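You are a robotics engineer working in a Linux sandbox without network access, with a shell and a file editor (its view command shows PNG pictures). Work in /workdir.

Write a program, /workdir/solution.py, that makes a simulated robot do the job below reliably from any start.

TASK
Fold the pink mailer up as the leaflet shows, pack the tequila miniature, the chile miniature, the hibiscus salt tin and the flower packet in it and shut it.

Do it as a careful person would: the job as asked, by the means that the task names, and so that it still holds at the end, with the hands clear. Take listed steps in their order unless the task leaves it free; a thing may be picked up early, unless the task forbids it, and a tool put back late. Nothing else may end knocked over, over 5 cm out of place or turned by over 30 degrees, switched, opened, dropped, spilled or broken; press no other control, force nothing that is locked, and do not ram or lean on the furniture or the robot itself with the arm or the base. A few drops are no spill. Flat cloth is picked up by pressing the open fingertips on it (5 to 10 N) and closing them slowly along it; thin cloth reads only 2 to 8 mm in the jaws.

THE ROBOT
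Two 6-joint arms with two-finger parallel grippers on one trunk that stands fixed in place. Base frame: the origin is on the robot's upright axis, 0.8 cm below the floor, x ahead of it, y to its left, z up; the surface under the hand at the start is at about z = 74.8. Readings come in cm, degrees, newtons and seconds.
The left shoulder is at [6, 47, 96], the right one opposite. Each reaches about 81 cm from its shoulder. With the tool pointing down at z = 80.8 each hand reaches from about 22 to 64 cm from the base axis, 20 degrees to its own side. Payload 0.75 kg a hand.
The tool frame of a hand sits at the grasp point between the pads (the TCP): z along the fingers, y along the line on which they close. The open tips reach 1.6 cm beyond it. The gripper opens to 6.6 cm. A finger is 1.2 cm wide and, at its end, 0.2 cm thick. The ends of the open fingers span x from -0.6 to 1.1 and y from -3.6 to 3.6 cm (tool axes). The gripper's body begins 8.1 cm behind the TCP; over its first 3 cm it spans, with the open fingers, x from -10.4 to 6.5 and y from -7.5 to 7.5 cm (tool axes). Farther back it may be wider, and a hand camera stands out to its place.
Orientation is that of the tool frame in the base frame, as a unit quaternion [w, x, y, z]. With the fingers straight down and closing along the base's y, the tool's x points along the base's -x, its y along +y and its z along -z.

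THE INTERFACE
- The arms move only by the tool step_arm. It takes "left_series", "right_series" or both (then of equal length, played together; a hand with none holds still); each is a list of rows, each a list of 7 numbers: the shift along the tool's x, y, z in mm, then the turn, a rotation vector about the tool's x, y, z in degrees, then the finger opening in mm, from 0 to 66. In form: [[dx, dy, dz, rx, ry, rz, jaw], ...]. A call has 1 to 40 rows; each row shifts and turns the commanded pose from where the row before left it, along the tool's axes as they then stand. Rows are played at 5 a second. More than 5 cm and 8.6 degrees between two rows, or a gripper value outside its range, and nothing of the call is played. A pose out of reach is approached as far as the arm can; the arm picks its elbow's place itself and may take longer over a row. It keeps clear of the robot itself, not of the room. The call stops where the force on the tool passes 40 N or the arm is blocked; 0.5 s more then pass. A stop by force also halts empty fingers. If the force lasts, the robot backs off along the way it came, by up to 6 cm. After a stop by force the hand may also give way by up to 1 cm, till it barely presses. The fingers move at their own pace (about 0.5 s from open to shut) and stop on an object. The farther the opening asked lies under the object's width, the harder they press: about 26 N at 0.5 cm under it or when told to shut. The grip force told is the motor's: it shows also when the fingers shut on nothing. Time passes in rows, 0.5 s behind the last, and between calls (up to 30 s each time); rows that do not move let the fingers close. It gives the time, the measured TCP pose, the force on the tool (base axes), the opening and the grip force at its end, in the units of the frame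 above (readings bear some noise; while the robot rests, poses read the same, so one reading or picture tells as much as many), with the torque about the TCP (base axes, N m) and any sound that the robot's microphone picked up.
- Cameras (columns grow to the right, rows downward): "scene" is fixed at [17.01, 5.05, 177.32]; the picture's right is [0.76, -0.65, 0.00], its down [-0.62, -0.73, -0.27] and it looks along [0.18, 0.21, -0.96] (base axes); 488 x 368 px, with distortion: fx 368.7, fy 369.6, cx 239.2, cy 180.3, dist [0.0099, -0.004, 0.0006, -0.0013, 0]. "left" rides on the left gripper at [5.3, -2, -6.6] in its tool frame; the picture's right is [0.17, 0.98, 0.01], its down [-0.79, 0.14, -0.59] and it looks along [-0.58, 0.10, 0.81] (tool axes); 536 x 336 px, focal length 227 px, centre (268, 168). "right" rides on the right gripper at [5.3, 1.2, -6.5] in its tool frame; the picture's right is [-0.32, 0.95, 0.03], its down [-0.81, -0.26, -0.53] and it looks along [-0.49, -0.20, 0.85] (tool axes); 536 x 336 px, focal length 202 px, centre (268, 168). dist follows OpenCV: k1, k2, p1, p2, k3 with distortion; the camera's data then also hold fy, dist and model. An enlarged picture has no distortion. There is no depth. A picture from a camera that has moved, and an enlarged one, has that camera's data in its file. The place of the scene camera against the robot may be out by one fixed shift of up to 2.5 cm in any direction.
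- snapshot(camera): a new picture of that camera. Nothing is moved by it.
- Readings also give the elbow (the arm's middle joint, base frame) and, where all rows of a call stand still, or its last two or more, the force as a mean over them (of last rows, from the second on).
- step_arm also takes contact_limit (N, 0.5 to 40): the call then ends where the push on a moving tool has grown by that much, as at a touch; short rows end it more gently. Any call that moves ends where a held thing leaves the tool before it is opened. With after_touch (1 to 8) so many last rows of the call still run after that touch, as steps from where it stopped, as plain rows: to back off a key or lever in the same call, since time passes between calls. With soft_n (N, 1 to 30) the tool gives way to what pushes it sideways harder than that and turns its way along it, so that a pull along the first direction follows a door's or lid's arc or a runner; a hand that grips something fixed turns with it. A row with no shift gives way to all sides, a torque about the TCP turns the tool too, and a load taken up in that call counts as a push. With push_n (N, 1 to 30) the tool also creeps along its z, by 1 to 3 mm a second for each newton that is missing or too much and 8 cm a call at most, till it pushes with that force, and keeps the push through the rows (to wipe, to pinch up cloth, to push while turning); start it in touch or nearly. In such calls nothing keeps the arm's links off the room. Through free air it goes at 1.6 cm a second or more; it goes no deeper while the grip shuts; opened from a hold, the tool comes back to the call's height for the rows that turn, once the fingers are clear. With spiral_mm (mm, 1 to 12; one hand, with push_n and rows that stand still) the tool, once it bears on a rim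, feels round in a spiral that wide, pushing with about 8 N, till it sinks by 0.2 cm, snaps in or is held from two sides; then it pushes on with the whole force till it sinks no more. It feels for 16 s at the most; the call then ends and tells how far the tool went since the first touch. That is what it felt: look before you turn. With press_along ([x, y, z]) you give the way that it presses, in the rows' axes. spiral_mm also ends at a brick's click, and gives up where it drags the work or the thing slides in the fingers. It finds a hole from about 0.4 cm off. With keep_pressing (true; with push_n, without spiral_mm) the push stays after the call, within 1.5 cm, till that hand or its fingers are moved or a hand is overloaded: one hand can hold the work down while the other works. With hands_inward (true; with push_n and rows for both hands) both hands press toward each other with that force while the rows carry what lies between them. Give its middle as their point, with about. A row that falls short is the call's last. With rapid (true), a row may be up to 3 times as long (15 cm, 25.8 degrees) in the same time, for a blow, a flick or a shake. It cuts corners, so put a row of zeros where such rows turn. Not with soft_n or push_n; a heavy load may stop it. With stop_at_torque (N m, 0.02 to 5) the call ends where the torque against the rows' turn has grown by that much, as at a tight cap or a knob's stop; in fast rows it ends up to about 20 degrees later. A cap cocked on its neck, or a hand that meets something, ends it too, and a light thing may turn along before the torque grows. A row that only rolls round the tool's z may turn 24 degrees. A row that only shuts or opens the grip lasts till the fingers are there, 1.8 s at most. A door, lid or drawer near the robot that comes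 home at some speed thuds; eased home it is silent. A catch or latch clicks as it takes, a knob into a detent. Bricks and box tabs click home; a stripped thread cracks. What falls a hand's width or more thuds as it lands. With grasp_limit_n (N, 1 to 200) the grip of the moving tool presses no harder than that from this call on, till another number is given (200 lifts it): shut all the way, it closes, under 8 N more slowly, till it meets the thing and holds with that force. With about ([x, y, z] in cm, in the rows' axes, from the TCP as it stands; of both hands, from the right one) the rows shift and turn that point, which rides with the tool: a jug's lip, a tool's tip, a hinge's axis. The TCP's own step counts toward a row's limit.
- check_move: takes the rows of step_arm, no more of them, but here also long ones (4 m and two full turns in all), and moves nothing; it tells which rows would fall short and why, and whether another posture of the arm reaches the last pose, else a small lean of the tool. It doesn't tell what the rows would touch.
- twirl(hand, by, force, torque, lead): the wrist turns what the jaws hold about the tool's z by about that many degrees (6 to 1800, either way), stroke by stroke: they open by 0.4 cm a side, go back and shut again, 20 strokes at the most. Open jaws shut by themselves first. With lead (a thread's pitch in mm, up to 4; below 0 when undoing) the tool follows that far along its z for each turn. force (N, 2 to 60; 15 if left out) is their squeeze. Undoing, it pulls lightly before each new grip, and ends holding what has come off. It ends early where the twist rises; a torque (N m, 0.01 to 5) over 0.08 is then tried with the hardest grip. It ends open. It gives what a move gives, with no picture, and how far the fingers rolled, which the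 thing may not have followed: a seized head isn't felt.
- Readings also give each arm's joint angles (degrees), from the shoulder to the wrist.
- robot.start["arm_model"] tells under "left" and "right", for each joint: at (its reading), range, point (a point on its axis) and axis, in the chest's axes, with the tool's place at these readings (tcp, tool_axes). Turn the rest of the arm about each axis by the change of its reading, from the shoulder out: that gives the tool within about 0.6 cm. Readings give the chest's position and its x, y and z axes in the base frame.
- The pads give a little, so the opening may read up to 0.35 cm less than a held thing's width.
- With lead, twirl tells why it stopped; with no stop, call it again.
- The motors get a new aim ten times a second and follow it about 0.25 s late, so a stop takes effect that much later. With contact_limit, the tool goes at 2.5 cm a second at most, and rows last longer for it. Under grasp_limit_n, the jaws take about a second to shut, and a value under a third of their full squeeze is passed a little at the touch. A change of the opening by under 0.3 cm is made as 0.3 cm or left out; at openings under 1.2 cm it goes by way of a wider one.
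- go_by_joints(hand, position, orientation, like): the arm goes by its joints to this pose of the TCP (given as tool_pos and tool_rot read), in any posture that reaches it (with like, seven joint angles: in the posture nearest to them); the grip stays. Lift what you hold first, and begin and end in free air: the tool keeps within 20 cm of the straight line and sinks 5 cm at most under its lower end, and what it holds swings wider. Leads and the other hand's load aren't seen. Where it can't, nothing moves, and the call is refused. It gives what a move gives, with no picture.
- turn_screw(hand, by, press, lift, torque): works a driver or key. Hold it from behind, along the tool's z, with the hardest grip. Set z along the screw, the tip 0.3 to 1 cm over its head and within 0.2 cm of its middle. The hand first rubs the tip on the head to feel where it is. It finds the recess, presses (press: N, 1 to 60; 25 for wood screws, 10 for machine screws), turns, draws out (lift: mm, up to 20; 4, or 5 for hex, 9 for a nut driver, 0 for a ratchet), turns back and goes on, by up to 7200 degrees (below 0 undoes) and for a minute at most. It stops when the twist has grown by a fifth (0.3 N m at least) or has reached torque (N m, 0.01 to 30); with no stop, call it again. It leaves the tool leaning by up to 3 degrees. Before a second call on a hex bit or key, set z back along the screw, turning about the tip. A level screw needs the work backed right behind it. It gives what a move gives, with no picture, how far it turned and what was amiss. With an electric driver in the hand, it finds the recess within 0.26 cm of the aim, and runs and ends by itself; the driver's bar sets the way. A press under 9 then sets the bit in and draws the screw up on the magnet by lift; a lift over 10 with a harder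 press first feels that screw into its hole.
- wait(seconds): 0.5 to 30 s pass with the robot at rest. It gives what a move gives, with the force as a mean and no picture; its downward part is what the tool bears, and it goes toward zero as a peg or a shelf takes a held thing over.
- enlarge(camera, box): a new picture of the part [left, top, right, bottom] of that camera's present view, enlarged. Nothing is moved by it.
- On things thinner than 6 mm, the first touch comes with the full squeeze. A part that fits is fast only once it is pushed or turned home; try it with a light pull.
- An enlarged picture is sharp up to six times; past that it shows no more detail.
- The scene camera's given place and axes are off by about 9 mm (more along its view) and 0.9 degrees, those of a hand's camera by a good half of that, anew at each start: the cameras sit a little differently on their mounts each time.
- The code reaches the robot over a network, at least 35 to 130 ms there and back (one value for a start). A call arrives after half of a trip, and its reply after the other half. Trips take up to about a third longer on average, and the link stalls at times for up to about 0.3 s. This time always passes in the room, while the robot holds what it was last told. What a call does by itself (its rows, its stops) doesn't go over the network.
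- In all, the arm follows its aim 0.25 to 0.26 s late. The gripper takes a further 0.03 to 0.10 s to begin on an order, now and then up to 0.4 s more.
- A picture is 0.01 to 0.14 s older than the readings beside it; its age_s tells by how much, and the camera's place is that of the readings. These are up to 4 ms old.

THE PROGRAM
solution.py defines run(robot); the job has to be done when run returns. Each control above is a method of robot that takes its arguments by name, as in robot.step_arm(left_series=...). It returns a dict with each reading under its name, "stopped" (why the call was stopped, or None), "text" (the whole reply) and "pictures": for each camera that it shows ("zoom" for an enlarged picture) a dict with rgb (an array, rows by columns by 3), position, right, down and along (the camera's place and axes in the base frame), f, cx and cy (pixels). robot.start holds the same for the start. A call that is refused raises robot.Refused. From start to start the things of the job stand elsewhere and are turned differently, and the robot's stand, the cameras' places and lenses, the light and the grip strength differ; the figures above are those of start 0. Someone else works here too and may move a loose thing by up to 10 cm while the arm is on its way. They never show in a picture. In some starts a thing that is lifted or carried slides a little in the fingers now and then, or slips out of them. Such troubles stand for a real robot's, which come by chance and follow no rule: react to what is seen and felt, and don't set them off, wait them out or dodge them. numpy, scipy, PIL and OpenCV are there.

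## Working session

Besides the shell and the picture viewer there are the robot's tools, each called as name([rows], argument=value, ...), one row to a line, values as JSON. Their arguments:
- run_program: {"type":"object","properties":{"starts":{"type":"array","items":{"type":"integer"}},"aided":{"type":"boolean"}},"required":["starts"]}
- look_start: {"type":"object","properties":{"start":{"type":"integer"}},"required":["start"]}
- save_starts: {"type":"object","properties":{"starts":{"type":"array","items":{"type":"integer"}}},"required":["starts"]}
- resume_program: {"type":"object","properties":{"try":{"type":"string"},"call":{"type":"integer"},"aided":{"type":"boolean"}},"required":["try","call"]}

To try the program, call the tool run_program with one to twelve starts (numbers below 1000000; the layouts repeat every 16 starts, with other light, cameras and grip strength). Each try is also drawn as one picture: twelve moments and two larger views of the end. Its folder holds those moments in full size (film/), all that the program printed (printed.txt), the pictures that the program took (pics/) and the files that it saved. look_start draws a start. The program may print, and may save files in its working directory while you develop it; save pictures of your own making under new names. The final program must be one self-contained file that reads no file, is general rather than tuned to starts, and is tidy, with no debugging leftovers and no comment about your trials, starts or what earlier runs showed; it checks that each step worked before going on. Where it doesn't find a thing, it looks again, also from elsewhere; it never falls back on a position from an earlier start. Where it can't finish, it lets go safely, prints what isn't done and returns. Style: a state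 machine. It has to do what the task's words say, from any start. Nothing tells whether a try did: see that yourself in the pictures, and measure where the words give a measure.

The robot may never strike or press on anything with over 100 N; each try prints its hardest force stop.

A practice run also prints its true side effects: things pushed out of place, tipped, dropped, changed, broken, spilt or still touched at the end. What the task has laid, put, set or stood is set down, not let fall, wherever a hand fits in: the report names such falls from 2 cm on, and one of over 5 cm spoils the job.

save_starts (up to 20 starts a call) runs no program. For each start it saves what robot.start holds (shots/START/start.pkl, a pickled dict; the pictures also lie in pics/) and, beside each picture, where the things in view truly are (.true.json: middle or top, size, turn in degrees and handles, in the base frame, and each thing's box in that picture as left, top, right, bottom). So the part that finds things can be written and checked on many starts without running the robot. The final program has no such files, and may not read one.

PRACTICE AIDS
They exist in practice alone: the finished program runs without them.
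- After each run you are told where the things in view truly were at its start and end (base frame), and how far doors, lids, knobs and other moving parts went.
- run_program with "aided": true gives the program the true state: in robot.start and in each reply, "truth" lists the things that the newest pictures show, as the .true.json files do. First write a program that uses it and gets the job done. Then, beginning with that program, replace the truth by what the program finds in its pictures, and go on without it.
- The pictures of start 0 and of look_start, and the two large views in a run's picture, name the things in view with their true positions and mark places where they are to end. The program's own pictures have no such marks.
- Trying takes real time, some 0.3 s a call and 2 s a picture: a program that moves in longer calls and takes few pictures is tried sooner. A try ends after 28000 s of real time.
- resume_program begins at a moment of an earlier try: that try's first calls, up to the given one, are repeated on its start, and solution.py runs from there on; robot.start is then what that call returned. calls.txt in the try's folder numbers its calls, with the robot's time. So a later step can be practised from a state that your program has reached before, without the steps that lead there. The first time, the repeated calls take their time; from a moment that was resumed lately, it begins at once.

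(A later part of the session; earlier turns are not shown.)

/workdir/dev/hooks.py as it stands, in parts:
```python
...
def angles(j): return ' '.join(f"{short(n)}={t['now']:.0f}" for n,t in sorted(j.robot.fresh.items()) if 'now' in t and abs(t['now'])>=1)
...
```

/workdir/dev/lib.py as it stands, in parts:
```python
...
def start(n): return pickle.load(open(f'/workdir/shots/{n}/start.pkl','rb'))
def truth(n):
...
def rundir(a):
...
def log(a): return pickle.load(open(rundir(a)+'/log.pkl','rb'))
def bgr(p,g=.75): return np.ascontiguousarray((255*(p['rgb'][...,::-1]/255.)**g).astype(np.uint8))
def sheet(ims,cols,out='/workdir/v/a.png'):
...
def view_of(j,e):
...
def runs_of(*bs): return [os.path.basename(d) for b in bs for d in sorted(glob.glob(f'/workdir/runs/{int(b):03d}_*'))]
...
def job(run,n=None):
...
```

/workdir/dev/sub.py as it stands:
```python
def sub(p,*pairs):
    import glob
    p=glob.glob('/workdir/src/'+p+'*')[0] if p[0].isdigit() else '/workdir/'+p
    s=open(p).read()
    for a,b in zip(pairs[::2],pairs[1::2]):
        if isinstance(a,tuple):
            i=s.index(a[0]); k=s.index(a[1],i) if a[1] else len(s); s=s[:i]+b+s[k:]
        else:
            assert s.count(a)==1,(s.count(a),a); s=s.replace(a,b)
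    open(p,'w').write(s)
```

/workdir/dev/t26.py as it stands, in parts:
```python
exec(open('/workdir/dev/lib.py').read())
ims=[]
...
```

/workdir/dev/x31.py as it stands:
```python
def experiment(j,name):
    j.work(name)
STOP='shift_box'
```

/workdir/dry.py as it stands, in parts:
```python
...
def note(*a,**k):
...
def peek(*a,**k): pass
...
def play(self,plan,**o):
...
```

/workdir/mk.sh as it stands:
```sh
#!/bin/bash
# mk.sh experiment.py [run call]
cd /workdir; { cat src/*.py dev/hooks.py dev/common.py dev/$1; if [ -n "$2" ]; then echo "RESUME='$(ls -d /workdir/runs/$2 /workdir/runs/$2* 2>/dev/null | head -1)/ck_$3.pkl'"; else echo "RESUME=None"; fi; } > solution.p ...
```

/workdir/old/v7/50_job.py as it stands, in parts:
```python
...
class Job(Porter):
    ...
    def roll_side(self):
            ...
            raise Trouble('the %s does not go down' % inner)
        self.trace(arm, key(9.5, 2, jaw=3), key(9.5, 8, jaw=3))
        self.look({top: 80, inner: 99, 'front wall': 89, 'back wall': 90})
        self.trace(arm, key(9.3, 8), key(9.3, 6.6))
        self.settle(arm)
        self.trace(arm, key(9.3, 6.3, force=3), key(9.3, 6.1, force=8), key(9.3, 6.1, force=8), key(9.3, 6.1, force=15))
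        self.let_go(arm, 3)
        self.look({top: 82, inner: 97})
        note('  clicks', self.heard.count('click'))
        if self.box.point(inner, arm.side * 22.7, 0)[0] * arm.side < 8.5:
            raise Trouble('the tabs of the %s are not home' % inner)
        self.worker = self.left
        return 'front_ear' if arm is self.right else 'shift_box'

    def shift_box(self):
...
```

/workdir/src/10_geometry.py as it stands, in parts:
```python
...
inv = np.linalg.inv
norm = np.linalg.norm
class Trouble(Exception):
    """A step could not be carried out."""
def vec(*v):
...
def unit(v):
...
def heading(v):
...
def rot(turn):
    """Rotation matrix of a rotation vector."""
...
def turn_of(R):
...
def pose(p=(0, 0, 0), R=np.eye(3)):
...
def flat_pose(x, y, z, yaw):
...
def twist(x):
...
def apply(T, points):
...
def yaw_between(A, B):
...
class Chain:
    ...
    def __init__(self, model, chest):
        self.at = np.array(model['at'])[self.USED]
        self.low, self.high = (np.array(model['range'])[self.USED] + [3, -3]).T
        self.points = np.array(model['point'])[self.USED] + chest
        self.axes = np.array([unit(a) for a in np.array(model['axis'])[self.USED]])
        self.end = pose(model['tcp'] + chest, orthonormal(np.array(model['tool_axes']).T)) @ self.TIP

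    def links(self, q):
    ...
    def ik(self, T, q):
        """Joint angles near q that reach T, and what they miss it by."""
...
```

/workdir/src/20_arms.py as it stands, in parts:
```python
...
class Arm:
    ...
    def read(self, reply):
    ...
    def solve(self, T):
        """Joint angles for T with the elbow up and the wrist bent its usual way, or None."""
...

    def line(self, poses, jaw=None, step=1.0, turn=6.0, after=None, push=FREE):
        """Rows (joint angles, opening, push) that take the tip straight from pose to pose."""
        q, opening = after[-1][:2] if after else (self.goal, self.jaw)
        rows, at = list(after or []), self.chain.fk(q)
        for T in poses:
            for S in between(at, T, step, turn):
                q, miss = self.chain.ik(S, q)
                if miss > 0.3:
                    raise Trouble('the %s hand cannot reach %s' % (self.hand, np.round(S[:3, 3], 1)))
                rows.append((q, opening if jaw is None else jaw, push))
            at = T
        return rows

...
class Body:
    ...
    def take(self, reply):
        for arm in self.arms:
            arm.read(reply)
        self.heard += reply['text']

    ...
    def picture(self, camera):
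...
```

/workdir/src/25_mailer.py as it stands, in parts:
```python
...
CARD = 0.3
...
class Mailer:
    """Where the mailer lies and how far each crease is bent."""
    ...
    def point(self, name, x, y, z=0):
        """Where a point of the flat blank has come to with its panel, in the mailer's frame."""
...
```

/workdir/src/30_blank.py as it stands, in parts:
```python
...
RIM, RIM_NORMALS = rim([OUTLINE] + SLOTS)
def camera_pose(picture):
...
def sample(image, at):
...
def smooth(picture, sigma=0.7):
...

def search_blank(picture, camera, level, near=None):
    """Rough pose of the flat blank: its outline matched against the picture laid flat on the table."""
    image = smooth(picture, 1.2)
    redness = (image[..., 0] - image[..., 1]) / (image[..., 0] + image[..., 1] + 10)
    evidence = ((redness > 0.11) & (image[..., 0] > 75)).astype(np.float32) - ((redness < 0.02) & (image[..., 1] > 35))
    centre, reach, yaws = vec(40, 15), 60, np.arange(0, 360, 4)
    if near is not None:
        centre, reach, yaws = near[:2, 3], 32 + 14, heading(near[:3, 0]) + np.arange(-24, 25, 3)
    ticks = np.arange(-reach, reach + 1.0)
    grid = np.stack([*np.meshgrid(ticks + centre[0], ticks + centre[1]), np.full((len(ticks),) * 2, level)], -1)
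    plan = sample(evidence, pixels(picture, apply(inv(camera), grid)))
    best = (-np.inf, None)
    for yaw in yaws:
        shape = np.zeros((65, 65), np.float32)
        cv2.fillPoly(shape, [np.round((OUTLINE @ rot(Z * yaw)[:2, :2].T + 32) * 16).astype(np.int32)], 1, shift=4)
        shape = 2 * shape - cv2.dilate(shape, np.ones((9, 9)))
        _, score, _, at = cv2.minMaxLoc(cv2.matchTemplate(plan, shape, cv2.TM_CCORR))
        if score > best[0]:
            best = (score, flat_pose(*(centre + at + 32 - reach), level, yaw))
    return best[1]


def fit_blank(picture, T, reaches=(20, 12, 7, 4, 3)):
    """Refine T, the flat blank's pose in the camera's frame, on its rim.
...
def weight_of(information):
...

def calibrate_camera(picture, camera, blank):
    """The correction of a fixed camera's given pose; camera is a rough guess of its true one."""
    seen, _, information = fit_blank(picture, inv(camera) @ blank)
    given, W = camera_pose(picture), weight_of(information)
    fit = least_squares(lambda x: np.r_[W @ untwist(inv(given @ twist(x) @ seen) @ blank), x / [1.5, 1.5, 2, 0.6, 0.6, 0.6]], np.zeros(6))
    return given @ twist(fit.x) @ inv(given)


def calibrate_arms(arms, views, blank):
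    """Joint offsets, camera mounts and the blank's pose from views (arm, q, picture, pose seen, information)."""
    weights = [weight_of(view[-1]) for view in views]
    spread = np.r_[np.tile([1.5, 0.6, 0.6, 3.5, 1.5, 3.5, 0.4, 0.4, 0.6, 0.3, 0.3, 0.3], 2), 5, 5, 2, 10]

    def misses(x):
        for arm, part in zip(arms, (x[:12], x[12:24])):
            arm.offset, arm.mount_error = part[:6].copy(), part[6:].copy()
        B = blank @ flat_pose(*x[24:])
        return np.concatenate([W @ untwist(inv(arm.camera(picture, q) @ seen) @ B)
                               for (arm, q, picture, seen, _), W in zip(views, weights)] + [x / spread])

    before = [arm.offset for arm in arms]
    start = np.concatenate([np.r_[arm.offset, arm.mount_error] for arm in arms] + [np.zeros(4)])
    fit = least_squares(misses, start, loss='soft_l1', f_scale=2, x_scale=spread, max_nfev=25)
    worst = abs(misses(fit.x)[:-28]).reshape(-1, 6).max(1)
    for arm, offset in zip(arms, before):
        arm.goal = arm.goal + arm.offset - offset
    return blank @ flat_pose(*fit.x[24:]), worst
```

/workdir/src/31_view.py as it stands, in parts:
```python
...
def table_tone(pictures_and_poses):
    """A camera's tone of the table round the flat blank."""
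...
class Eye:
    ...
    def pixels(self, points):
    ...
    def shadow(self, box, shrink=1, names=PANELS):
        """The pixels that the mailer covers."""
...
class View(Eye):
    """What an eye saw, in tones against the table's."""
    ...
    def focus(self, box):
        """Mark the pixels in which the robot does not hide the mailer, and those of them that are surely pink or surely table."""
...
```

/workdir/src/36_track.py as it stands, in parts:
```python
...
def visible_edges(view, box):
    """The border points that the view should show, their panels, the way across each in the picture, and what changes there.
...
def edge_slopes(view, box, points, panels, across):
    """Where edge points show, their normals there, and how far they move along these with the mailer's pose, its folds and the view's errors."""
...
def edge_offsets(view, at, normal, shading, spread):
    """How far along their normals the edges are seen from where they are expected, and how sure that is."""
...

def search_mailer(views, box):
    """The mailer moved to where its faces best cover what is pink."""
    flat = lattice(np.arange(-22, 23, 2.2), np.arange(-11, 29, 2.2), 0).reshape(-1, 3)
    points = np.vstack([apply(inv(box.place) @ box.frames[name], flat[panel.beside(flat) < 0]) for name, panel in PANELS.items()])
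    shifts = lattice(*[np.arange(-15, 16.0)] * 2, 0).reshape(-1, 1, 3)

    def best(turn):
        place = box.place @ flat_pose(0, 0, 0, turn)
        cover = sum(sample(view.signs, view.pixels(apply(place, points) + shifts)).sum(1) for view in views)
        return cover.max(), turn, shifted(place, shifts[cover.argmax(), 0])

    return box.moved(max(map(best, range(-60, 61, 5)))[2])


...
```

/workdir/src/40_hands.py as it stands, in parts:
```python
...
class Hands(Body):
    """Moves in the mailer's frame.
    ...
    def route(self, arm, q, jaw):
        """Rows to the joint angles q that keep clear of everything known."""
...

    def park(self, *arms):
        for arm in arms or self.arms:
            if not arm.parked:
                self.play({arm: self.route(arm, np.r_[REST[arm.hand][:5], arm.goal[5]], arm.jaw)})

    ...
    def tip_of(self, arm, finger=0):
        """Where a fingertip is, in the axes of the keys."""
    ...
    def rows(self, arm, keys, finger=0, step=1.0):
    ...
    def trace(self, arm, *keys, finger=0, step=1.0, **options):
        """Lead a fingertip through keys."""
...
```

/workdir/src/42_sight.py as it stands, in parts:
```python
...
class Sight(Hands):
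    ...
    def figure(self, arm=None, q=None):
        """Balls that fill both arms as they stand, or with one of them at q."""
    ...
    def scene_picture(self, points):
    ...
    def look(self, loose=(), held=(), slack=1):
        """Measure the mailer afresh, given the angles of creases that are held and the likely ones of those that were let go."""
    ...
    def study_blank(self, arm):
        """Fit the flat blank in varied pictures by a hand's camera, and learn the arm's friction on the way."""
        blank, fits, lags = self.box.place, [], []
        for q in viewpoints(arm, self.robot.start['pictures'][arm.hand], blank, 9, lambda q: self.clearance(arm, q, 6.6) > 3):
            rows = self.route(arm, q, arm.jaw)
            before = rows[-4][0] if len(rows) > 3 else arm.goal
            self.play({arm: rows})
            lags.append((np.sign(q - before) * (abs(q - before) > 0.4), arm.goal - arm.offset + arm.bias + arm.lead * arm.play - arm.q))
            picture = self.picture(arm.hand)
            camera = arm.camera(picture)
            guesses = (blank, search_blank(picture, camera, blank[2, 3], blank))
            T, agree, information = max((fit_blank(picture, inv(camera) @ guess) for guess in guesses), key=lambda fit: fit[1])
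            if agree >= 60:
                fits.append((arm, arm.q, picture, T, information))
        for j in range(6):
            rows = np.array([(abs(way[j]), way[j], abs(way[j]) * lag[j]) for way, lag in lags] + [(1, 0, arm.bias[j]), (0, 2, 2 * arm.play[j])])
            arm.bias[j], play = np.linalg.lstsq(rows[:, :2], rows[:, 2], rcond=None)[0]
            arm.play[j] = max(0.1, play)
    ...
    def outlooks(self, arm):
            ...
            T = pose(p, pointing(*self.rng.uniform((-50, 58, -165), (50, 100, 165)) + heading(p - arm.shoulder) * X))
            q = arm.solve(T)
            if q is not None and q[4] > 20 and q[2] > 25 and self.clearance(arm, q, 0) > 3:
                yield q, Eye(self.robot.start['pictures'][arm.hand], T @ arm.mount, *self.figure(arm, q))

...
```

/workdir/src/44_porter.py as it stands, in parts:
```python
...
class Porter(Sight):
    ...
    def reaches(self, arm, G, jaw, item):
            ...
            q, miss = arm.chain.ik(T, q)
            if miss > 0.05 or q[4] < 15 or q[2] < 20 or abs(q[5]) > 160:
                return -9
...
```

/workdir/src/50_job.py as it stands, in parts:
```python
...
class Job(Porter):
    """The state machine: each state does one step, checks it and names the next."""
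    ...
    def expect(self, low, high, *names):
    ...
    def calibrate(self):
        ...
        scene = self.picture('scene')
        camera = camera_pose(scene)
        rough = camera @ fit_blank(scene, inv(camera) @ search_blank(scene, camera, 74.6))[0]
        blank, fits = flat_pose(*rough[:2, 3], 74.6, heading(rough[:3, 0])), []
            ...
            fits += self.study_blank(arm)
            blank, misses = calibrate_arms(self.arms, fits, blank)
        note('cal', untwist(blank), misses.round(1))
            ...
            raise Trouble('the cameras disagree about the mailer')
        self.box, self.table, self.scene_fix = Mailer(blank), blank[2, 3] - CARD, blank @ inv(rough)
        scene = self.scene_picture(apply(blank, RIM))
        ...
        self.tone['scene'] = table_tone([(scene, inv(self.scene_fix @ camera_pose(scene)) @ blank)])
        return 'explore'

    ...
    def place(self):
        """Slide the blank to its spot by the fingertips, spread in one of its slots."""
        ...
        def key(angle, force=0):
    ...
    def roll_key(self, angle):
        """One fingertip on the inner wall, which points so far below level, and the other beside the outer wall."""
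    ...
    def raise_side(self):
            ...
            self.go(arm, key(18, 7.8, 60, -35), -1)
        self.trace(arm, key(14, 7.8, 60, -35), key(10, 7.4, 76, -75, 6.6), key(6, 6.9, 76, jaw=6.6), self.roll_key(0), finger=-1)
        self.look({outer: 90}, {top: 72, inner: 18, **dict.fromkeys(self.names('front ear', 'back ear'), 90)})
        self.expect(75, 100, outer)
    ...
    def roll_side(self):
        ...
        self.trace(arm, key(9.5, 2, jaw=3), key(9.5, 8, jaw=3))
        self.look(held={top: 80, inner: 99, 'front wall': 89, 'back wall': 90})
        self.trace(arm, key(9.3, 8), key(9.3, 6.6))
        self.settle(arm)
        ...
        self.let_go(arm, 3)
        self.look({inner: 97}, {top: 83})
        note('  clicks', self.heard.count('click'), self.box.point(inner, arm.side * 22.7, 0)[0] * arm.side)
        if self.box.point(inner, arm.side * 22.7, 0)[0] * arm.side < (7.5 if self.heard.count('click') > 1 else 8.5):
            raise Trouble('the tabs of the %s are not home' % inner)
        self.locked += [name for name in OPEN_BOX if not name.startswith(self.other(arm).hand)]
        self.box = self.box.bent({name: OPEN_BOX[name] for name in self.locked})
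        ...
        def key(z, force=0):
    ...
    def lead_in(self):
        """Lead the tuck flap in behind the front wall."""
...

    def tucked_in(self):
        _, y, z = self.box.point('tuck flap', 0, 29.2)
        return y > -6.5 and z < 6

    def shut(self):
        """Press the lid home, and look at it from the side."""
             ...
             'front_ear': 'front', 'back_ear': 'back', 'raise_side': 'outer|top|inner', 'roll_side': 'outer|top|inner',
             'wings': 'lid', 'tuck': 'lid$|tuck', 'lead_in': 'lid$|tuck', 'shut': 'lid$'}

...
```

View /workdir/v/a.png

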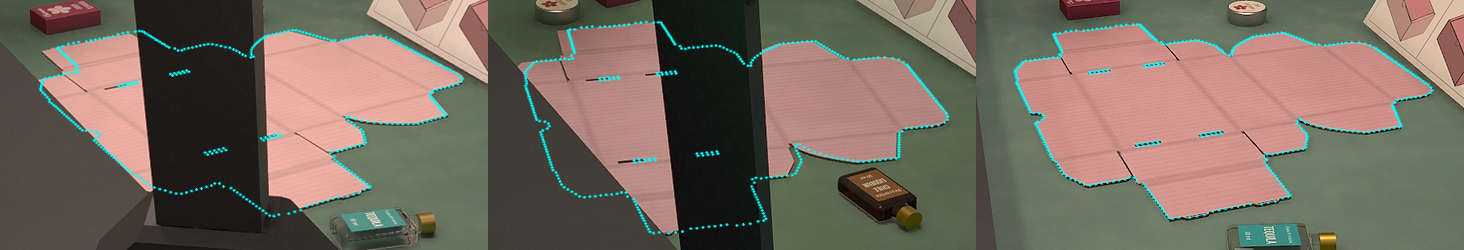

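```bash
cd /workdir && export OMP_NUM_THREADS=1 && ls shots | tr '\n' ' ' && cat > /tmp/e2.py <<'E'
exec(open('/workdir/dev/sub.py').read())
sub('30',("def calibrate_camera(","def calibrate_arms("),"")
sub('36',"def search_mailer(",'''def calibrate_camera(picture, figure, tone, box):
    """The correction of a fixed camera's given pose, from its picture of the mailer."""
    def view_from(x):
        view = View(picture, given @ twist(x), *figure, tone)
        view.focus(box)
        return view

    def misses(x):
        seen = pixels(picture, apply(inv(given @ twist(x)), points))
        return np.r_[(((seen - at) * normal).sum(1) - miss) * trust / reach, x / [1.5, 1.5, 1.7, 0.6, 0.6, 0.6]]

    given, x = camera_pose(picture), np.zeros(6)
    view = view_from(x)
    shape = view.shadow(box).astype(np.float32)
    cover = cv2.matchTemplate(np.pad(view.signs, 80).astype(np.float32), 2 * shape - cv2.dilate(shape, np.ones((15, 15))), cv2.TM_CCORR)
    right, down = np.degrees((vec(*cv2.minMaxLoc(cover)[3]) - 80) / picture['f'])
    x[3:5] = down, -right
    for reach in (6, 5, 4, 3, 2, 2, 1.5, 1.5):
        view = view_from(x)
        points, panels, across, shading = visible_edges(view, box)
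        if len(points):
            at, normal, _, _ = edge_slopes(view, box, points, panels, across)
            miss, trust = edge_offsets(view, at, normal, shading, np.full(len(at), reach))
            x = least_squares(misses, x, loss='soft_l1').x
    return given @ twist(x) @ inv(given)


def search_mailer(''')
E
python3 /tmp/e2.py; cat > dev/t27.py <<'E'
exec(open('/workdir/dev/lib.py').read())
ims=[]
for r in runs_of(76,78):
    n=min(int(p.split('_')[-1][:-4]) for p in glob.glob(rundir(r)+'/ck_*')); j=job(r,n); L=[e for e in log(r) if e['cam']=='scene']; P=L[1]['pic']; P0=L[0]['pic']
    C=camera_pose(P); rough=search_blank(P,C,j.box.place[2,3],j.box.place); tone=table_tone([(P,inv(C)@rough)])
    t=time.time(); fix=calibrate_camera(P,j.figure(),tone,j.box); t=time.time()-t; F=fix@C; out=[]
    for f in (j.scene_fix,fix):
        S=[]
        for e in [e for e in L if 'true' in e][::3]:
            box=Mailer(*e['true']); v=view_of(j,dict(e,fix=f)); v.focus(box); pts,pan,ac,sh=visible_edges(v,box)
            if len(pts)<5: continue
            at,no,_,_=edge_slopes(v,box,pts,pan,ac); m,tr=edge_offsets(v,at,no,sh,np.full(len(at),6.)); S+=list(abs(m[tr>.5])*v.distance/v.picture['f'])
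        out+=[np.median(S),np.percentile(S,85)]
    print(r,'tone',tone-j.tone['scene'],'shift',(F-C)[:3,3].round(1),'turn',turn_of(fix[:3,:3]).round(1),np.round(out,2),round(t,1))
    if r in('078_start46','078_start33','076_start14'):
        im=bgr(P); at=pixels(P,apply(inv(F)@j.box.place,RIM))
        for p in at: cv2.circle(im,tuple(np.round(p*8).astype(int)),6,(255,255,0),-1,cv2.LINE_AA,3)
        ims.append(im[60:310])
sheet(ims,3)
E
python3 dev/t27.py
```

```text
0 1 10 11 12 13 14 15 2 3 4 5 6 7 8 9 076_start0 tone [-0.  0. -0.] shift [ 0.7  1.6 -0.2] turn [0.3 0.4 0.3] [0.1  0.22 0.09 0.21] 0.2
076_start1 tone [-0.  0. -0.] shift [-3.1 -0.6  0. ] turn [-0.8  0.5  0.8] [0.09 0.22 0.1  0.25] 0.2
076_start10 tone [ 0. -0. -0.] shift [ 0.9 -1.9  0.9] turn [-0.7 -0.3  0.6] [0.05 0.21 0.07 0.23] 0.2
076_start13 tone [ 0.01  0.   -0.  ] shift [-0.3  1.6  0.3] turn [0.2 0.1 2. ] [0.06 0.15 0.07 0.16] 0.2
076_start14 tone [0. 0. 0.] shift [ 0.9 -3.8  0.3] turn [-0.4 -0.8 -0.3] [0.05 0.14 0.05 0.16] 0.2
076_start2 tone [-0.01  0.02  0.01] shift [-1.1  0.3  0. ] turn [-0.5  0.4  0.3] [0.08 0.16 0.08 0.17] 0.2
076_start3 tone [ 0.    0.01 -0.  ] shift [ 0.4  1.  -0.8] turn [-0.2 -0.  -1.2] [0.07 0.17 0.06 0.19] 0.2
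076_start5 tone [-0.  0.  0.] shift [-0.1  2.6  0.3] turn [-0.6  0.5 -0.6] [0.06 0.19 0.06 0.21] 0.2
076_start7 tone [-0.01 -0.   -0.  ] shift [ 0.4 -1.9  1.2] turn [ 0.1  0.1 -0.9] [0.05 0.14 0.06 0.17] 0.1
076_start8 tone [0.   0.01 0.  ] shift [ 0.7 -1.1  0.3] turn [-0.1  0.1  0.6] [0.09 0.18 0.08 0.19] 0.2
078_start32 tone [-0.    0.01  0.  ] shift [-0.3  0.4 -0.3] turn [ 0.1 -0.1  1.2] [0.06 0.15 0.05 0.17] 0.2
078_start33 tone [-0.  0. -0.] shift [-1.7  0.5 -0.2] turn [-0.2  0.   0.1] [0.25 0.76 0.08 0.22] 0.2
078_start34 tone [0. 0. 0.] shift [0.5 1.1 0.7] turn [ 0.7 -1.1 -0.3] [0.07 0.18 0.07 0.19] 0.2
078_start36 tone [-0.01 -0.   -0.  ] shift [-0.4  0.8  1.1] turn [0.3 0.3 0.6] [0.09 0.21 0.09 0.21] 0.2
078_start38 tone [-0.    0.01  0.  ] shift [-2.1 -1.7  0.5] turn [ 0.4  0.2 -0.1] [0.06 0.14 0.08 0.18] 0.2
078_start39 tone [0.   0.01 0.  ] shift [-1.1  0.6 -0.5] turn [ 0.1  0.6 -0.4] [0.08 0.19 0.09 0.2 ] 0.2
078_start41 tone [-0.   -0.01  0.  ] shift [-0.2 -1.1 -0.3] turn [-0.2  1.1 -1.4] [0.07 0.15 0.09 0.2 ] 0.2
078_start43 tone [0. 0. 0.] shift [ 0.6 -2.   0.6] turn [-0.4 -0.1  0.5] [0.07 0.15 0.06 0.15] 0.2
078_start44 tone [-0. -0. -0.] shift [1.5 0.2 1.2] turn [-0.7 -1.   0.5] [0.1  0.21 0.11 0.23] 0.2
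078_start45 tone [0. 0. 0.] shift [1.2 0.9 0.4] turn [-0.2 -0.   0.1] [0.05 0.16 0.06 0.15] 0.2
078_start46 tone [-0.   -0.01 -0.  ] shift [ 0.3 -1.7 -0. ] turn [ 0.3 -0.5 -0. ] [0.2  0.57 0.08 0.17] 0.2
078_start47 tone [-0.    0.02  0.01] shift [ 0.8  2.7 -1.1] turn [-0.4 -0.3 -0.2] [0.08 0.16 0.08 0.18] 0.2
```

save_starts(starts=[100,101,102,103,104,105,106,107,108,109,110,111,112,113,114,115,116,117,118,119])

```text
shots/100: start.pkl, pics/000_scene.true.json, pics/000_right.true.json, pics/000_left.true.json
shots/101: start.pkl, pics/000_scene.true.json, pics/000_right.true.json, pics/000_left.true.json
shots/102: start.pkl, pics/000_scene.true.json, pics/000_right.true.json, pics/000_left.true.json
shots/103: start.pkl, pics/000_scene.true.json, pics/000_right.true.json, pics/000_left.true.json
shots/104: start.pkl, pics/000_scene.true.json, pics/000_right.true.json, pics/000_left.true.json
shots/105: start.pkl, pics/000_scene.true.json, pics/000_right.true.json, pics/000_left.true.json
shots/106: start.pkl, pics/000_scene.true.json, pics/000_right.true.json, pics/000_left.true.json
shots/107: start.pkl, pics/000_scene.true.json, pics/000_right.true.json, pics/000_left.true.json
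shots/108: start.pkl, pics/000_scene.true.json, pics/000_right.true.json, pics/000_left.true.json
shots/109: start.pkl, pics/000_scene.true.json, pics/000_right.true.json, pics/000_left.true.json
shots/110: start.pkl, pics/000_scene.true.json, pics/000_right.true.json, pics/000_left.true.json
shots/111: start.pkl, pics/000_scene.true.json, pics/000_right.true.json, pics/000_left.true.json
shots/112: start.pkl, pics/000_scene.true.json, pics/000_right.true.json, pics/000_left.true.json
shots/113: start.pkl, pics/000_scene.true.json, pics/000_right.true.json, pics/000_left.true.json
shots/114: start.pkl, pics/000_scene.true.json, pics/000_right.true.json, pics/000_left.true.json
shots/115: start.pkl, pics/000_scene.true.json, pics/000_right.true.json, pics/000_left.true.json
shots/116: start.pkl, pics/000_scene.true.json, pics/000_right.true.json, pics/000_left.true.json
shots/117: start.pkl, pics/000_scene.true.json, pics/000_right.true.json, pics/000_left.true.json
shots/118: start.pkl, pics/000_scene.true.json, pics/000_right.true.json, pics/000_left.true.json
shots/119: start.pkl, pics/000_scene.true.json, pics/000_right.true.json, pics/000_left.true.json
```

save_starts(starts=[120,121,122,123,124,125,126,127,128,129,130,131,132,133,134,135,136,137,138,139])

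```text
shots/120: start.pkl, pics/000_scene.true.json, pics/000_right.true.json, pics/000_left.true.json
shots/121: start.pkl, pics/000_scene.true.json, pics/000_right.true.json, pics/000_left.true.json
shots/122: start.pkl, pics/000_scene.true.json, pics/000_right.true.json, pics/000_left.true.json
shots/123: start.pkl, pics/000_scene.true.json, pics/000_right.true.json, pics/000_left.true.json
shots/124: start.pkl, pics/000_scene.true.json, pics/000_right.true.json, pics/000_left.true.json
shots/125: start.pkl, pics/000_scene.true.json, pics/000_right.true.json, pics/000_left.true.json
shots/126: start.pkl, pics/000_scene.true.json, pics/000_right.true.json, pics/000_left.true.json
shots/127: start.pkl, pics/000_scene.true.json, pics/000_right.true.json, pics/000_left.true.json
shots/128: start.pkl, pics/000_scene.true.json, pics/000_right.true.json, pics/000_left.true.json
shots/129: start.pkl, pics/000_scene.true.json, pics/000_right.true.json, pics/000_left.true.json
shots/130: start.pkl, pics/000_scene.true.json, pics/000_right.true.json, pics/000_left.true.json
shots/131: start.pkl, pics/000_scene.true.json, pics/000_right.true.json, pics/000_left.true.json
shots/132: start.pkl, pics/000_scene.true.json, pics/000_right.true.json, pics/000_left.true.json
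shots/133: start.pkl, pics/000_scene.true.json, pics/000_right.true.json, pics/000_left.true.json
shots/134: start.pkl, pics/000_scene.true.json, pics/000_right.true.json, pics/000_left.true.json
shots/135: start.pkl, pics/000_scene.true.json, pics/000_right.true.json, pics/000_left.true.json
shots/136: start.pkl, pics/000_scene.true.json, pics/000_right.true.json, pics/000_left.true.json
shots/137: start.pkl, pics/000_scene.true.json, pics/000_right.true.json, pics/000_left.true.json
shots/138: start.pkl, pics/000_scene.true.json, pics/000_right.true.json, pics/000_left.true.json
shots/139: start.pkl, pics/000_scene.true.json, pics/000_right.true.json, pics/000_left.true.json
```

```bash
cd /workdir && export OMP_NUM_THREADS=1 && cat > /tmp/e3.py <<'E'
exec(open('/workdir/dev/sub.py').read())
sub('30',("def search_blank(","    centre, reach, yaws = vec(40"),'''def search_blank(pictures_and_cameras, level, near=None):
    """Rough pose of the flat blank: its outline matched against the pictures laid flat on the table."""
''',
"    plan = sample(evidence, pixels(picture, apply(inv(camera), grid)))\n    best = (-np.inf, None)\n",
'''    plan, best = 0, (-np.inf, None)
    for picture, camera in pictures_and_cameras:
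        red, green, _ = cv2.split(smooth(picture, 1.2))
        redness, local = (red - green) / (red + green + 10), apply(inv(camera), grid)
        evidence = ((redness > 0.11) & (red > 75)).astype(np.float32) - ((redness < 0.02) & (green > 35))
        plan = plan + sample(evidence, pixels(picture, local)) * (local[..., 2] > 3)
''')
E
python3 /tmp/e3.py; cat > dev/t28.py <<'E'
exec(open('/workdir/dev/lib.py').read())
E=[]; ims=[]
for n in [*range(16),*range(100,140)]:
    s=start(n); t=truth(n)['pink mailer']; P=s['pictures']; T=flat_pose(*t['centre'],t['yaw']); C=camera_pose(P['scene']); out=[]
    a=search_blank([(P['scene'],C)],74.4); b=search_blank([(p,camera_pose(p)) for p in P.values()],74.4); c=C@fit_blank(P['scene'],inv(C)@a)[0]
    for B in (a,b,c): out+=[norm((B-T)[:2,3]),abs(yaw_between(B,T))]
    E.append(out)
    if max(out)>6: print(n,C[:3,3].round(),np.round(out,1))
print(np.median(E,0),np.max(E,0))
print(np.array([start(n)['pictures']['scene']['position'] for n in range(100,140)]).round().astype(int).tolist())
print([round(truth(n)['pink mailer']['centre'][2],1) for n in range(100,140)])
print({tuple(np.round(np.array(start(n)['arm_model']['right']['point'][1])+start(n)['chest position'])) for n in range(100,140)})
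E
python3 dev/t28.py
```

```text
113 [ -17. -120.  139.] [ 5.8  2.   5.4  2.   7.8 11.4]
127 [ 17. -64. 111.] [  8.2   2.    8.4 142.    3.6   0.5]
128 [ 19. -71. 109.] [7.  2.  6.  2.  2.3 0.1]
138 [ -43. -116.  148.] [6.1 0.  2.9 4.  4.6 0.4]
[2.82 1.   1.95 2.   2.28 0.45] [  8.16   4.     8.4  142.     7.79  11.4 ]
[[31, -67, 117], [-30, -34, 119], [17, -60, 107], [16, -63, 111], [-17, -81, 140], [5, -8, 204], [21, 25, 181], [-17, -110, 153], [19, -61, 116], [9, -61, 110], [20, -64, 117], [14, 3, 174], [11, -66, 121], [-17, -120, 139], [-13, -82, 134], [18, -61, 120], [9, -66, 114], [-32, -35, 112], [21, -62, 105], [18, 18, 176], [-20, -44, 117], [15, 8, 173], [10, 6, 178], [22, 25, 168], [18, -62, 110], [26, -67, 105], [17, -4, 173], [17, -64, 111], [19, -71, 109], [19, -58, 108], [14, -3, 169], [28, -64, 117], [2, -7, 174], [-28, -32, 124], [26, -57, 124], [-1, -18, 161], [-27, -33, 125], [12, 20, 173], [-43, -116, 148], [19, -55, 104]]
[74.5, 74.5, 74.7, 74.2, 74.6, 74.4, 74.7, 74.7, 73.9, 73.4, 74.2, 73.9, 75.0, 75.1, 75.0, 73.8, 74.5, 74.5, 74.7, 74.2, 74.6, 74.4, 74.7, 74.7, 73.9, 73.4, 74.2, 73.9, 75.0, 75.1, 75.0, 73.8, 74.5, 74.5, 74.7, 74.2, 74.6, 74.4, 74.7, 74.7]
{(np.float64(6.0), np.float64(-47.0), np.float64(96.0))}
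```

```bash
cd /workdir && export OMP_NUM_THREADS=1 && cp old/v8/src/30_blank.py src/ && python3 - <<'E'
exec(open('/workdir/dev/sub.py').read())
sub('30',("def calibrate_camera(","def calibrate_arms("),"",
"    plan = sample(evidence, pixels(picture, apply(inv(camera), grid)))\n","    local = apply(inv(camera), grid)\n    plan = sample(evidence, pixels(picture, local)) * (local[..., 2] > 3)\n")
E
grep -n -B8 -A6 "TROUBLE clear" runs/078_start41/out.txt | cut -c1-140; python3 - <<'E'
exec(open('/workdir/dev/lib.py').read())
for r,a,b in (('078_start46',544,553),('078_start41',88,100)):
    for m in pickle.load(open(rundir(r)+'/mot.pkl','rb')):
        if a<=m[1]['n']<=b: print(m[1]['n'],m[1]['q'].round(1),m[1]['goal'].round(1))
j=job('078_start46'); c=j.right.chain; print(c.low,c.high,j.right.offset)
for e in (0,5,10,15,20,25,30,40):
    q=vec(30,30,e,0,90,0); F,ax,P=c.links(q); print(e,norm(P[4]-P[1]),norm(P[4]-j.right.shoulder),norm(P[5]-F[:3,3]),apply(inv(F),P[4]))
E
```

```text
14-  confirm flo 0.88 [-0.2  0.1 -2. ]
15-=== clear at call 79, 143s, cpu 14
16-aside chile miniature [ 28.19 -10.21  43.  ] 2.39
17-  to [ 55. -17. 103.]
18-  confirm chi 0.88 [-0.1  0.1 -0. ]
19-  confirm chi 0.85 [ 0.   0.1 -0. ]
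20-  grasp chile miniature 3.85
21-  confirm chi 0.84 [0. 0. 2.]
22:TROUBLE clear the right hand cannot reach [ 55.  -17.2  74.9]
23-TROUBLE recovering the right hand cannot reach [ 54.9 -17.   74.6]
24-[98] recover:  | [-0.   0.1  0.1] 0.86 | err +0.11 -0.10 +0.0 
25-[102] recover:  | [ 0. -0. -0.] 0.86 | err +0.09 -0.13 -0.1 
26-locate [('chi', 0.82, array([ 54.7, -16.3]))]
27-aside chile miniature [ 54.68 -16.33  99.  ] 2.62
28-  to [ 56.5 -17.  129. ]
545 [ 35.8  62.2  40.3  -6.5  79.  -83.1] [ 35.9  61.8  40.7  -7.1  78.8 -82.8]
546 [ 35.9  62.3  40.4  -6.6  79.1 -82.6] [ 35.9  61.8  40.7  -7.1  78.8 -82.8]
547 [ 36.   61.9  41.8  -6.9  78.2 -82.6] [ 35.9  61.8  40.7  -7.1  78.8 -82.8]
548 [ 35.9  61.8  39.9  -6.6  79.4 -83.4] [ 35.9  61.8  40.7  -7.1  78.8 -82.8]
550 [ 36.   64.4  41.3  -6.8  76.3 -82.2] [ 36.   64.2  40.9  -7.2  76.2 -82.2]
551 [ 36.   65.   40.2  -6.9  76.6 -82.2] [ 36.   64.2  40.9  -7.2  76.2 -82.2]
553 [ 36.   64.8  40.6  -6.8  76.2 -82.2] [ 36.   65.   40.2  -6.9  76.6 -82.2]
88 [ 34.8  67.   33.5  -5.9  85.6 -67.5] [ 34.5  66.4  34.8  -6.6  84.9 -67.4]
89 [ 34.6  67.   33.6  -6.   85.5 -67.2] [ 34.5  66.4  34.8  -6.6  84.9 -67.4]
90 [ 34.5  67.   34.2  -5.9  85.2 -67.5] [ 34.5  66.4  34.8  -6.6  84.9 -67.4]
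91 [ 34.5  67.   34.1  -6.   85.4 -67.6] [ 34.5  66.4  34.8  -6.6  84.9 -67.4]
92 [ 34.5  67.   33.7  -5.2  85.6 -67.5] [ 34.5  67.   34.1  -6.   85.4 -67.6]
93 [ 34.5  67.   31.8  -4.6  86.8 -67.6] [ 34.5  67.   33.7  -5.2  85.6 -67.5]
94 [ 34.5  67.   31.6  -4.6  86.4 -67.6] [ 34.5  67.   33.7  -5.2  85.6 -67.5]
95 [ 35.1  67.   23.5  -4.3  95.4 -68.2] [ 35.4  66.5  25.2  -5.1  94.6 -68.2]
99 [ 50.1 -16.3 100.7   5.   88.3 -68.9] [ 50.8 -15.5 100.2   4.6  88.9 -68.2]
[-172. -101.    5. -172. -102. -172.] [172.  67. 175. 172. 123. 172.] [ 1.49  0.39 -0.05 -5.07  0.24  2.68]
0 60.29340165647791 60.29340165647791 11.105977091864837 [ -0.25  -0.01 -21.58]
5 60.494268467294965 60.494268467294965 11.105977091864839 [ -0.25  -0.01 -21.58]
10 60.57999184284589 60.57999184284589 11.10597709186485 [ -0.25  -0.01 -21.58]
15 60.550408557789645 60.550408557789645 11.10597709186484 [ -0.25  -0.01 -21.58]
20 60.40557494144408 60.40557494144408 11.105977091864837 [ -0.25  -0.01 -21.58]
25 60.14576677089364 60.14576677089364 11.105977091864839 [ -0.25  -0.01 -21.58]
30 59.771478747685805 59.771478747685805 11.10597709186484 [ -0.25  -0.01 -21.58]
40 58.68253052648275 58.68253052648275 11.105977091864847 [ -0.25  -0.01 -21.58]
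```

```bash
cd /workdir && cat > /tmp/e4.py <<'E'
exec(open('/workdir/dev/sub.py').read())
sub('10',"        self.points = np.array(model['point'])","        self.low[2] = 22    # the elbow is never quite stretched\n        self.points = np.array(model['point'])")
sub('20',"    def line(self, poses",'''    def reach(self, T, near=None):
        """Joint angles for T; where the arm is too short for it, the hand leans toward the shoulder."""
        across = unit(np.cross(T[:3, 3] - self.shoulder, Z))
        for lean in np.arange(0, 13, 1.5):
            S = pose(T[:3, 3], rot(across * lean) @ T[:3, :3])
            q, miss = (self.solve(S), 0) if near is None else self.chain.ik(S, near)
            if q is not None and miss < 0.2:
                return q
        raise Trouble('the %s hand cannot reach %s' % (self.hand, np.round(T[:3, 3], 1)))

    def line(self, poses''',
("                q, miss = self.chain.ik(S, q)\n","                rows.append((q, opening"),"                q = self.reach(S, q)\n")
sub('40',("        q = arm.solve(T)\n        if q is None:\n            raise","    def park("),
"        self.play({arm: self.route(arm, arm.reach(T), arm.jaw if jaw is None else jaw)})\n\n")
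sub('44',"q[4] < 15 or q[2] < 20 or abs(q[5]) > 160","q[1] > 64 or q[2] < 25 or q[4] < 15 or abs(q[5]) > 160")
sub('42',"guesses = (blank, search_blank(picture, camera, blank[2, 3], blank))","guesses = (blank, *(search_blank(picture, camera, blank[2, 3], near) for near in (blank, None)))")
sub('30',"def calibrate_arms(arms, views, blank):","def calibrate_arms(arms, views):",
"    weights = [weight_of(view[-1]) for view in views]\n",
"""    weights = [weight_of(view[-1]) for view in views]
    blank = np.median([arm.camera(picture, q) @ seen for arm, q, picture, seen, _ in views], 0)
    blank = flat_pose(*blank[:3, 3], heading(blank[:3, 0]))
""")
sub('50',("        camera = camera_pose(scene)\n","        for arm in self.arms:\n            self.box, self.table"),
"        blank, fits = search_blank(scene, camera_pose(scene), 74.6), []\n",
"calibrate_arms(self.arms, fits, blank)","calibrate_arms(self.arms, fits)",
("        self.box, self.table, self.scene_fix = ","        return 'explore'"),
"""        self.box, self.table, self.scene_fix = Mailer(blank), blank[2, 3] - CARD, pose()
        scene = self.scene_picture(apply(blank, 1.1 * RIM))
        self.tone['scene'] = table_tone([(scene, inv(camera_pose(scene)) @ search_blank(scene, camera_pose(scene), blank[2, 3], blank))])
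        self.scene_fix = calibrate_camera(scene, self.figure(), self.tone['scene'], self.box)
""",
"        self.trace(arm, key(14, 7.8, 60, -35), key(10, 7.4, 76, -75, 6.6), key(6, 6.9, 76, jaw=6.6), self.roll_key(0), finger=-1)\n",
"""        over_top = [key(x, z, 76, -85, 6.6, force) for x, z, force in ((8.6, 7.1, 0), (8.1, 6.4, 7), (8.1, 5.9, 13), (8.1, 5.9, 13))]
        self.trace(arm, key(14, 7.8, 60, -35), key(10, 7.4, 76, -75, 6.6), *over_top, finger=-1, step=0.6)
        note('  iron', self.tip_of(arm, -1), arm.force); peek(self, 'iron', ('scene', arm.hand))
        self.trace(arm, key(8, 7.1, 76, -85, 6.6), key(6, 6.9, 76, jaw=6.6), self.roll_key(0), finger=-1)
""",
("        _, y, z = self.box.point('tuck flap', 0, 29.2)","    def shut("),
"""        return self.box.point('tuck flap', 0, 29.2)[2] < 6 and self.box.angles['tuck flap'] > 82

""",
"    def tucked_in(self):\n",'    def tucked_in(self):\n        """Whether the flap reaches below the front wall\'s top, bent further than it stays by itself."""\n',
"'shut': 'lid$'}","'shut': 'lid$|tuck'}")
E
python3 /tmp/e4.py; sed -i "s/STOP=.*/STOP='front_ear'/" dev/x31.py; ./mk.sh x31.py 078_start34 305 && ./dry.py -q | head -12
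```

```text
== roll_side
roll_side:1984 trace r n=7 [  58   51   64    0   65 -123] mailer:fing -0.6@6
relax:363 relax r n=2 [  58   51   64    0   65 -123] mailer:fing -0.6@0
roll_side:1987 grip r n=2 [  58   51   64    0   65 -123] mailer:fing -0.6@0
== front_ear
relax:363 relax l n=2 [  20   35  114   89   52 -144] mailer:fing -0.8@0
unpinch:1226 grip l n=2 [  20   35  114   89   52 -144] mailer:rail 0.3@0
== back_ear
== raise_side
== roll_side
roll_side:1984 trace l n=7 [  45   29  108    0   43 -134] mailer:fing -0.6@6
relax:363 relax l n=2 [  45   29  108    0   43 -134] mailer:fing -0.6@0
```

resume_program(try="078_start34", call=305, aided=true)

```text
start 34: the program ran to its end; ended at 588 s after 53 calls; force stops 0; side effects: kit box back is still touched; kit box left dust is still touched; picture: runs/081_start34/film.png
truly, at the start (base frame, cm): pink mailer middle [33.3, 10.9, 75.0], turned -62.0 degrees; tequila miniature middle [39.2, 41.6, 75.7], turned 13.0 degrees; pink mailer inside top [33.7, 11.1, 75.1], turned -62.0 degrees; chile miniature middle [47.6, -13.5, 75.7], turned 60.0 degrees; hibiscus salt tin middle [55.8, 39.6, 75.8], turned -11.0 degrees; flower packet middle [30.3, -12.3, 75.8], turned -153.0 degrees; pink mailer right outer wall middle [39.5, -0.4, 75.0], turned to -0.0 degrees (shut 90.0, open 0.0); pink mailer right front ear middle [31.3, -3.9, 75.0], turned to -0.0 degrees (shut 90.0, open 0.0); pink mailer right wall top middle [41.1, -3.4, 75.0], turned to 0.0 degrees (shut 90.0, open 0.0); pink mailer right inner wall middle [42.7, -6.3, 75.0], turned to 0.0 degrees (shut 90.0, open 0.0); pink mailer front wall middle [25.5, 6.7, 75.0], turned to 0.0 degrees (shut 90.0, open 0.0); pink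 mailer left lid wing middle [43.8, 29.0, 75.0], turned to 0.0 degrees (shut 90.0, open 0.0); pink mailer right back ear middle [46.8, 4.5, 75.0], turned to 0.0 degrees (shut 90.0, open 0.0); pink mailer left back ear middle [35.3, 25.8, 75.0], turned to 0.0 degrees (shut 90.0, open 0.0); pink mailer back wall middle [41.2, 15.2, 75.0], turned to -0.0 degrees (shut 90.0, open 0.0); pink mailer lid middle [48.9, 19.4, 75.0], turned to -0.0 degrees (shut 90.0, open 0.0)
truly, at the end (base frame, cm): pink mailer middle [35.8, 9.1, 75.0], turned -90.0 degrees; tequila miniature middle [41.1, 45.7, 75.7], turned 71.0 degrees; pink mailer inside top [36.2, 9.1, 75.2], turned -90.0 degrees; chile miniature middle [47.1, -18.0, 75.7], turned 92.0 degrees; hibiscus salt tin middle [55.8, 39.6, 75.8], turned -11.0 degrees; flower packet middle [57.8, -13.6, 75.8], turned -96.0 degrees; pink mailer left back ear middle [41.8, 21.3, 77.9], turned to -5.3 degrees (shut 90.0, open 0.0); pink mailer right wall top middle [35.9, -0.4, 81.1], turned to 90.8 degrees (shut 90.0, open 0.0); pink mailer left lid wing middle [42.2, 20.1, 86.9], turned to -0.6 degrees (shut 90.0, open 0.0); pink mailer right inner wall middle [35.9, 0.0, 78.1], turned to 88.5 degrees (shut 90.0, open 0.0); pink mailer right outer wall middle [35.9, -0.7, 78.1], turned to 89.5 degrees (shut 90.0, open 0.0); pink mailer right front ear middle [32.5, -0.4, 78.0], turned to 89.5 degrees (shut 90.0, open 0.0); pink mailer right lid wing middle [42.3, -1.8, 86.9], turned to -0.0 degrees (shut 90.0, open 0.0); pink mailer back wall middle [41.7, 9.2, 78.1], turned to 91.2 degrees (shut 90.0, open 0.0); pink mailer right back ear middle [39.1, -0.3, 77.9], turned to 89.5 degrees (shut 90.0, open 0.0); pink mailer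 left outer wall middle [35.8, 22.0, 75.0], turned to 0.2 degrees (shut 90.0, open 0.0)
truly, parts that move: pink mailer right outer wall turns from 90 (shut) to 0 (open) degrees: -0 at the start, -0 to 90.4 on the way, 89.5 at the end; pink mailer right front ear turns from 90 (shut) to 0 (open) degrees: -0 at the start, -20.5 to 153.1 on the way, 89.5 at the end; pink mailer right wall top turns from 90 (shut) to 0 (open) degrees: 0 at the start, 0 to 98.6 on the way, 90.8 at the end; pink mailer right inner wall turns from 90 (shut) to 0 (open) degrees: 0 at the start, 0 to 100.5 on the way, 88.5 at the end; pink mailer front wall turns from 90 (shut) to 0 (open) degrees: 0 at the start, 0 to 145.2 on the way, 86.5 at the end; pink mailer left lid wing turns from 90 (shut) to 0 (open) degrees: 0 at the start, -1.9 to 1.6 on the way, -0.6 at the end; pink mailer right back ear turns from 90 (shut) to 0 (open) degrees: 0 at the start, -19.3 to 147.5 on the way, 89.5 at the end; pink mailer left back ear turns from 90 (shut) to 0 (open) degrees: 0 at the start, -19.3 to 0 on the way, -5.3 at the end
```

```bash
cd /workdir && d=$(ls -d runs/* | tail -1); echo $d; grep -vE "land|edge \[|seat" $d/out.txt | cut -c1-190 | head -30
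```

```text
runs/081_start34
  up [3.32 4.98] -0.64
[321] raise_edge: RWT=8 RIW=9 | [-0.3 -0.1 -1. ] 0.83 | err +0.05 +0.01 +0.1 RWT+6 RIW-6
[328] raise_side: ROW=33 RWT=19 RIW=27 | [-0.2  0.2  0.2] 0.82 | err +0.01 +0.05 +0.1 RWT+5 RIW-5
  iron [ 8.75 -1.06  5.89] [-0.1 -1.7  9.5]
[332 560s] iron: l [-7.4  5.8  4.3] e[-0.4  0.5  0.1] r [12.1 -1.4  5.1] e[0.6 0.4 0. ] | BW=91 LBE=-5 RBE=90 RFE=91 RIW=27 ROW=89 RWT=98 | [36.1, 9.4, 75.0] -90.0 0
[336] raise_side: RFE=90 RBE=90 ROW=90 RWT=72 RIW=19 | [ 0.1 -0.   0.1] 0.80 | err +0.02 +0.02 +0.2 
=== roll_side at call 336, 562s, cpu 10
  wall 1.95 [ 9.47 -1.24  1.74]
   >> 340 heard: click, click
  tilt 0.85 [10.   -1.29  1.76]
  drag 0.95 [ 9.92 -1.22  0.67]
[348] roll_side: FW=88 BW=91 RWT=80 RIW=99 | [ 0.2 -0.2 -0.1] 0.85 | err +0.00 +0.03 +0.1 
[358] roll_side: RWT=83 RIW=97 | [-0.  -0.   0.1] 0.84 | err +0.00 +0.03 +0.2 RWT-8 RIW+9
  clicks 2 9.37
=== front_ear at call 358, 588s, cpu 12
Traceback (most recent call last):
  File "solution.py", line 2304, in run
    robot.job=j; experiment(j,name)
                 ~~~~~~~~~~^^^^^^^^
  File "solution.py", line 2357, in experiment
    j.work(name)
    ~~~~~~^^^^^^
  File "solution.py", line 2217, in work
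    keep(self, state)
    ~~~~^^^^^^^^^^^^^
  File "solution.py", line 2284, in keep
    if name==STOP: raise SystemError('stop')
                   ^^^^^^^^^^^^^^^^^^^^^^^^^
SystemError: stop
```

```bash
cd /workdir && cat > /tmp/e5.py <<'E'
exec(open('/workdir/dev/sub.py').read())
sub('50',"; peek(self, 'iron', ('scene', arm.hand))","",
"        self.look(held={top: 80, inner: 99, 'front wall': 89, 'back wall': 90})\n",
"        self.look({outer: 90}, {top: 86, inner: 93, 'front wall': 89, 'back wall': 90})\n        self.expect(78, 102, outer)\n",
("        self.look({inner: 97}, {top: 83})\n","        self.locked +="),
"""        note('  clicks', self.heard.count('click'))
        if self.heard.count('click') < 2:
            self.look({outer: 90, inner: 93})
            if abs(self.box.point(inner, arm.side * 22.7, 0)[0] * arm.side - 9.5) > 1:
                raise Trouble('the tabs of the %s are not home' % inner)
""")
E
python3 /tmp/e5.py; cat > dev/x32.py <<'E'
_tr=Hands.trace
def tr(s,arm,*keys,**k):
    _tr(s,arm,*keys,**k)
    import sys
    if sys._getframe(1).f_code.co_name=='lead_in': note('want',np.round(keys[-1][:3],1),'tip',s.tip_of(arm,1),s.tip_of(arm,-1),arm.opening,arm.force); peek(s,'li',('scene','left'),(0,-2,9),12)
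Job.trace=tr
def experiment(j,name):
    note(j.lead_in())
E
./mk.sh x32.py 078_start38 586
```

```text
(no output)
```

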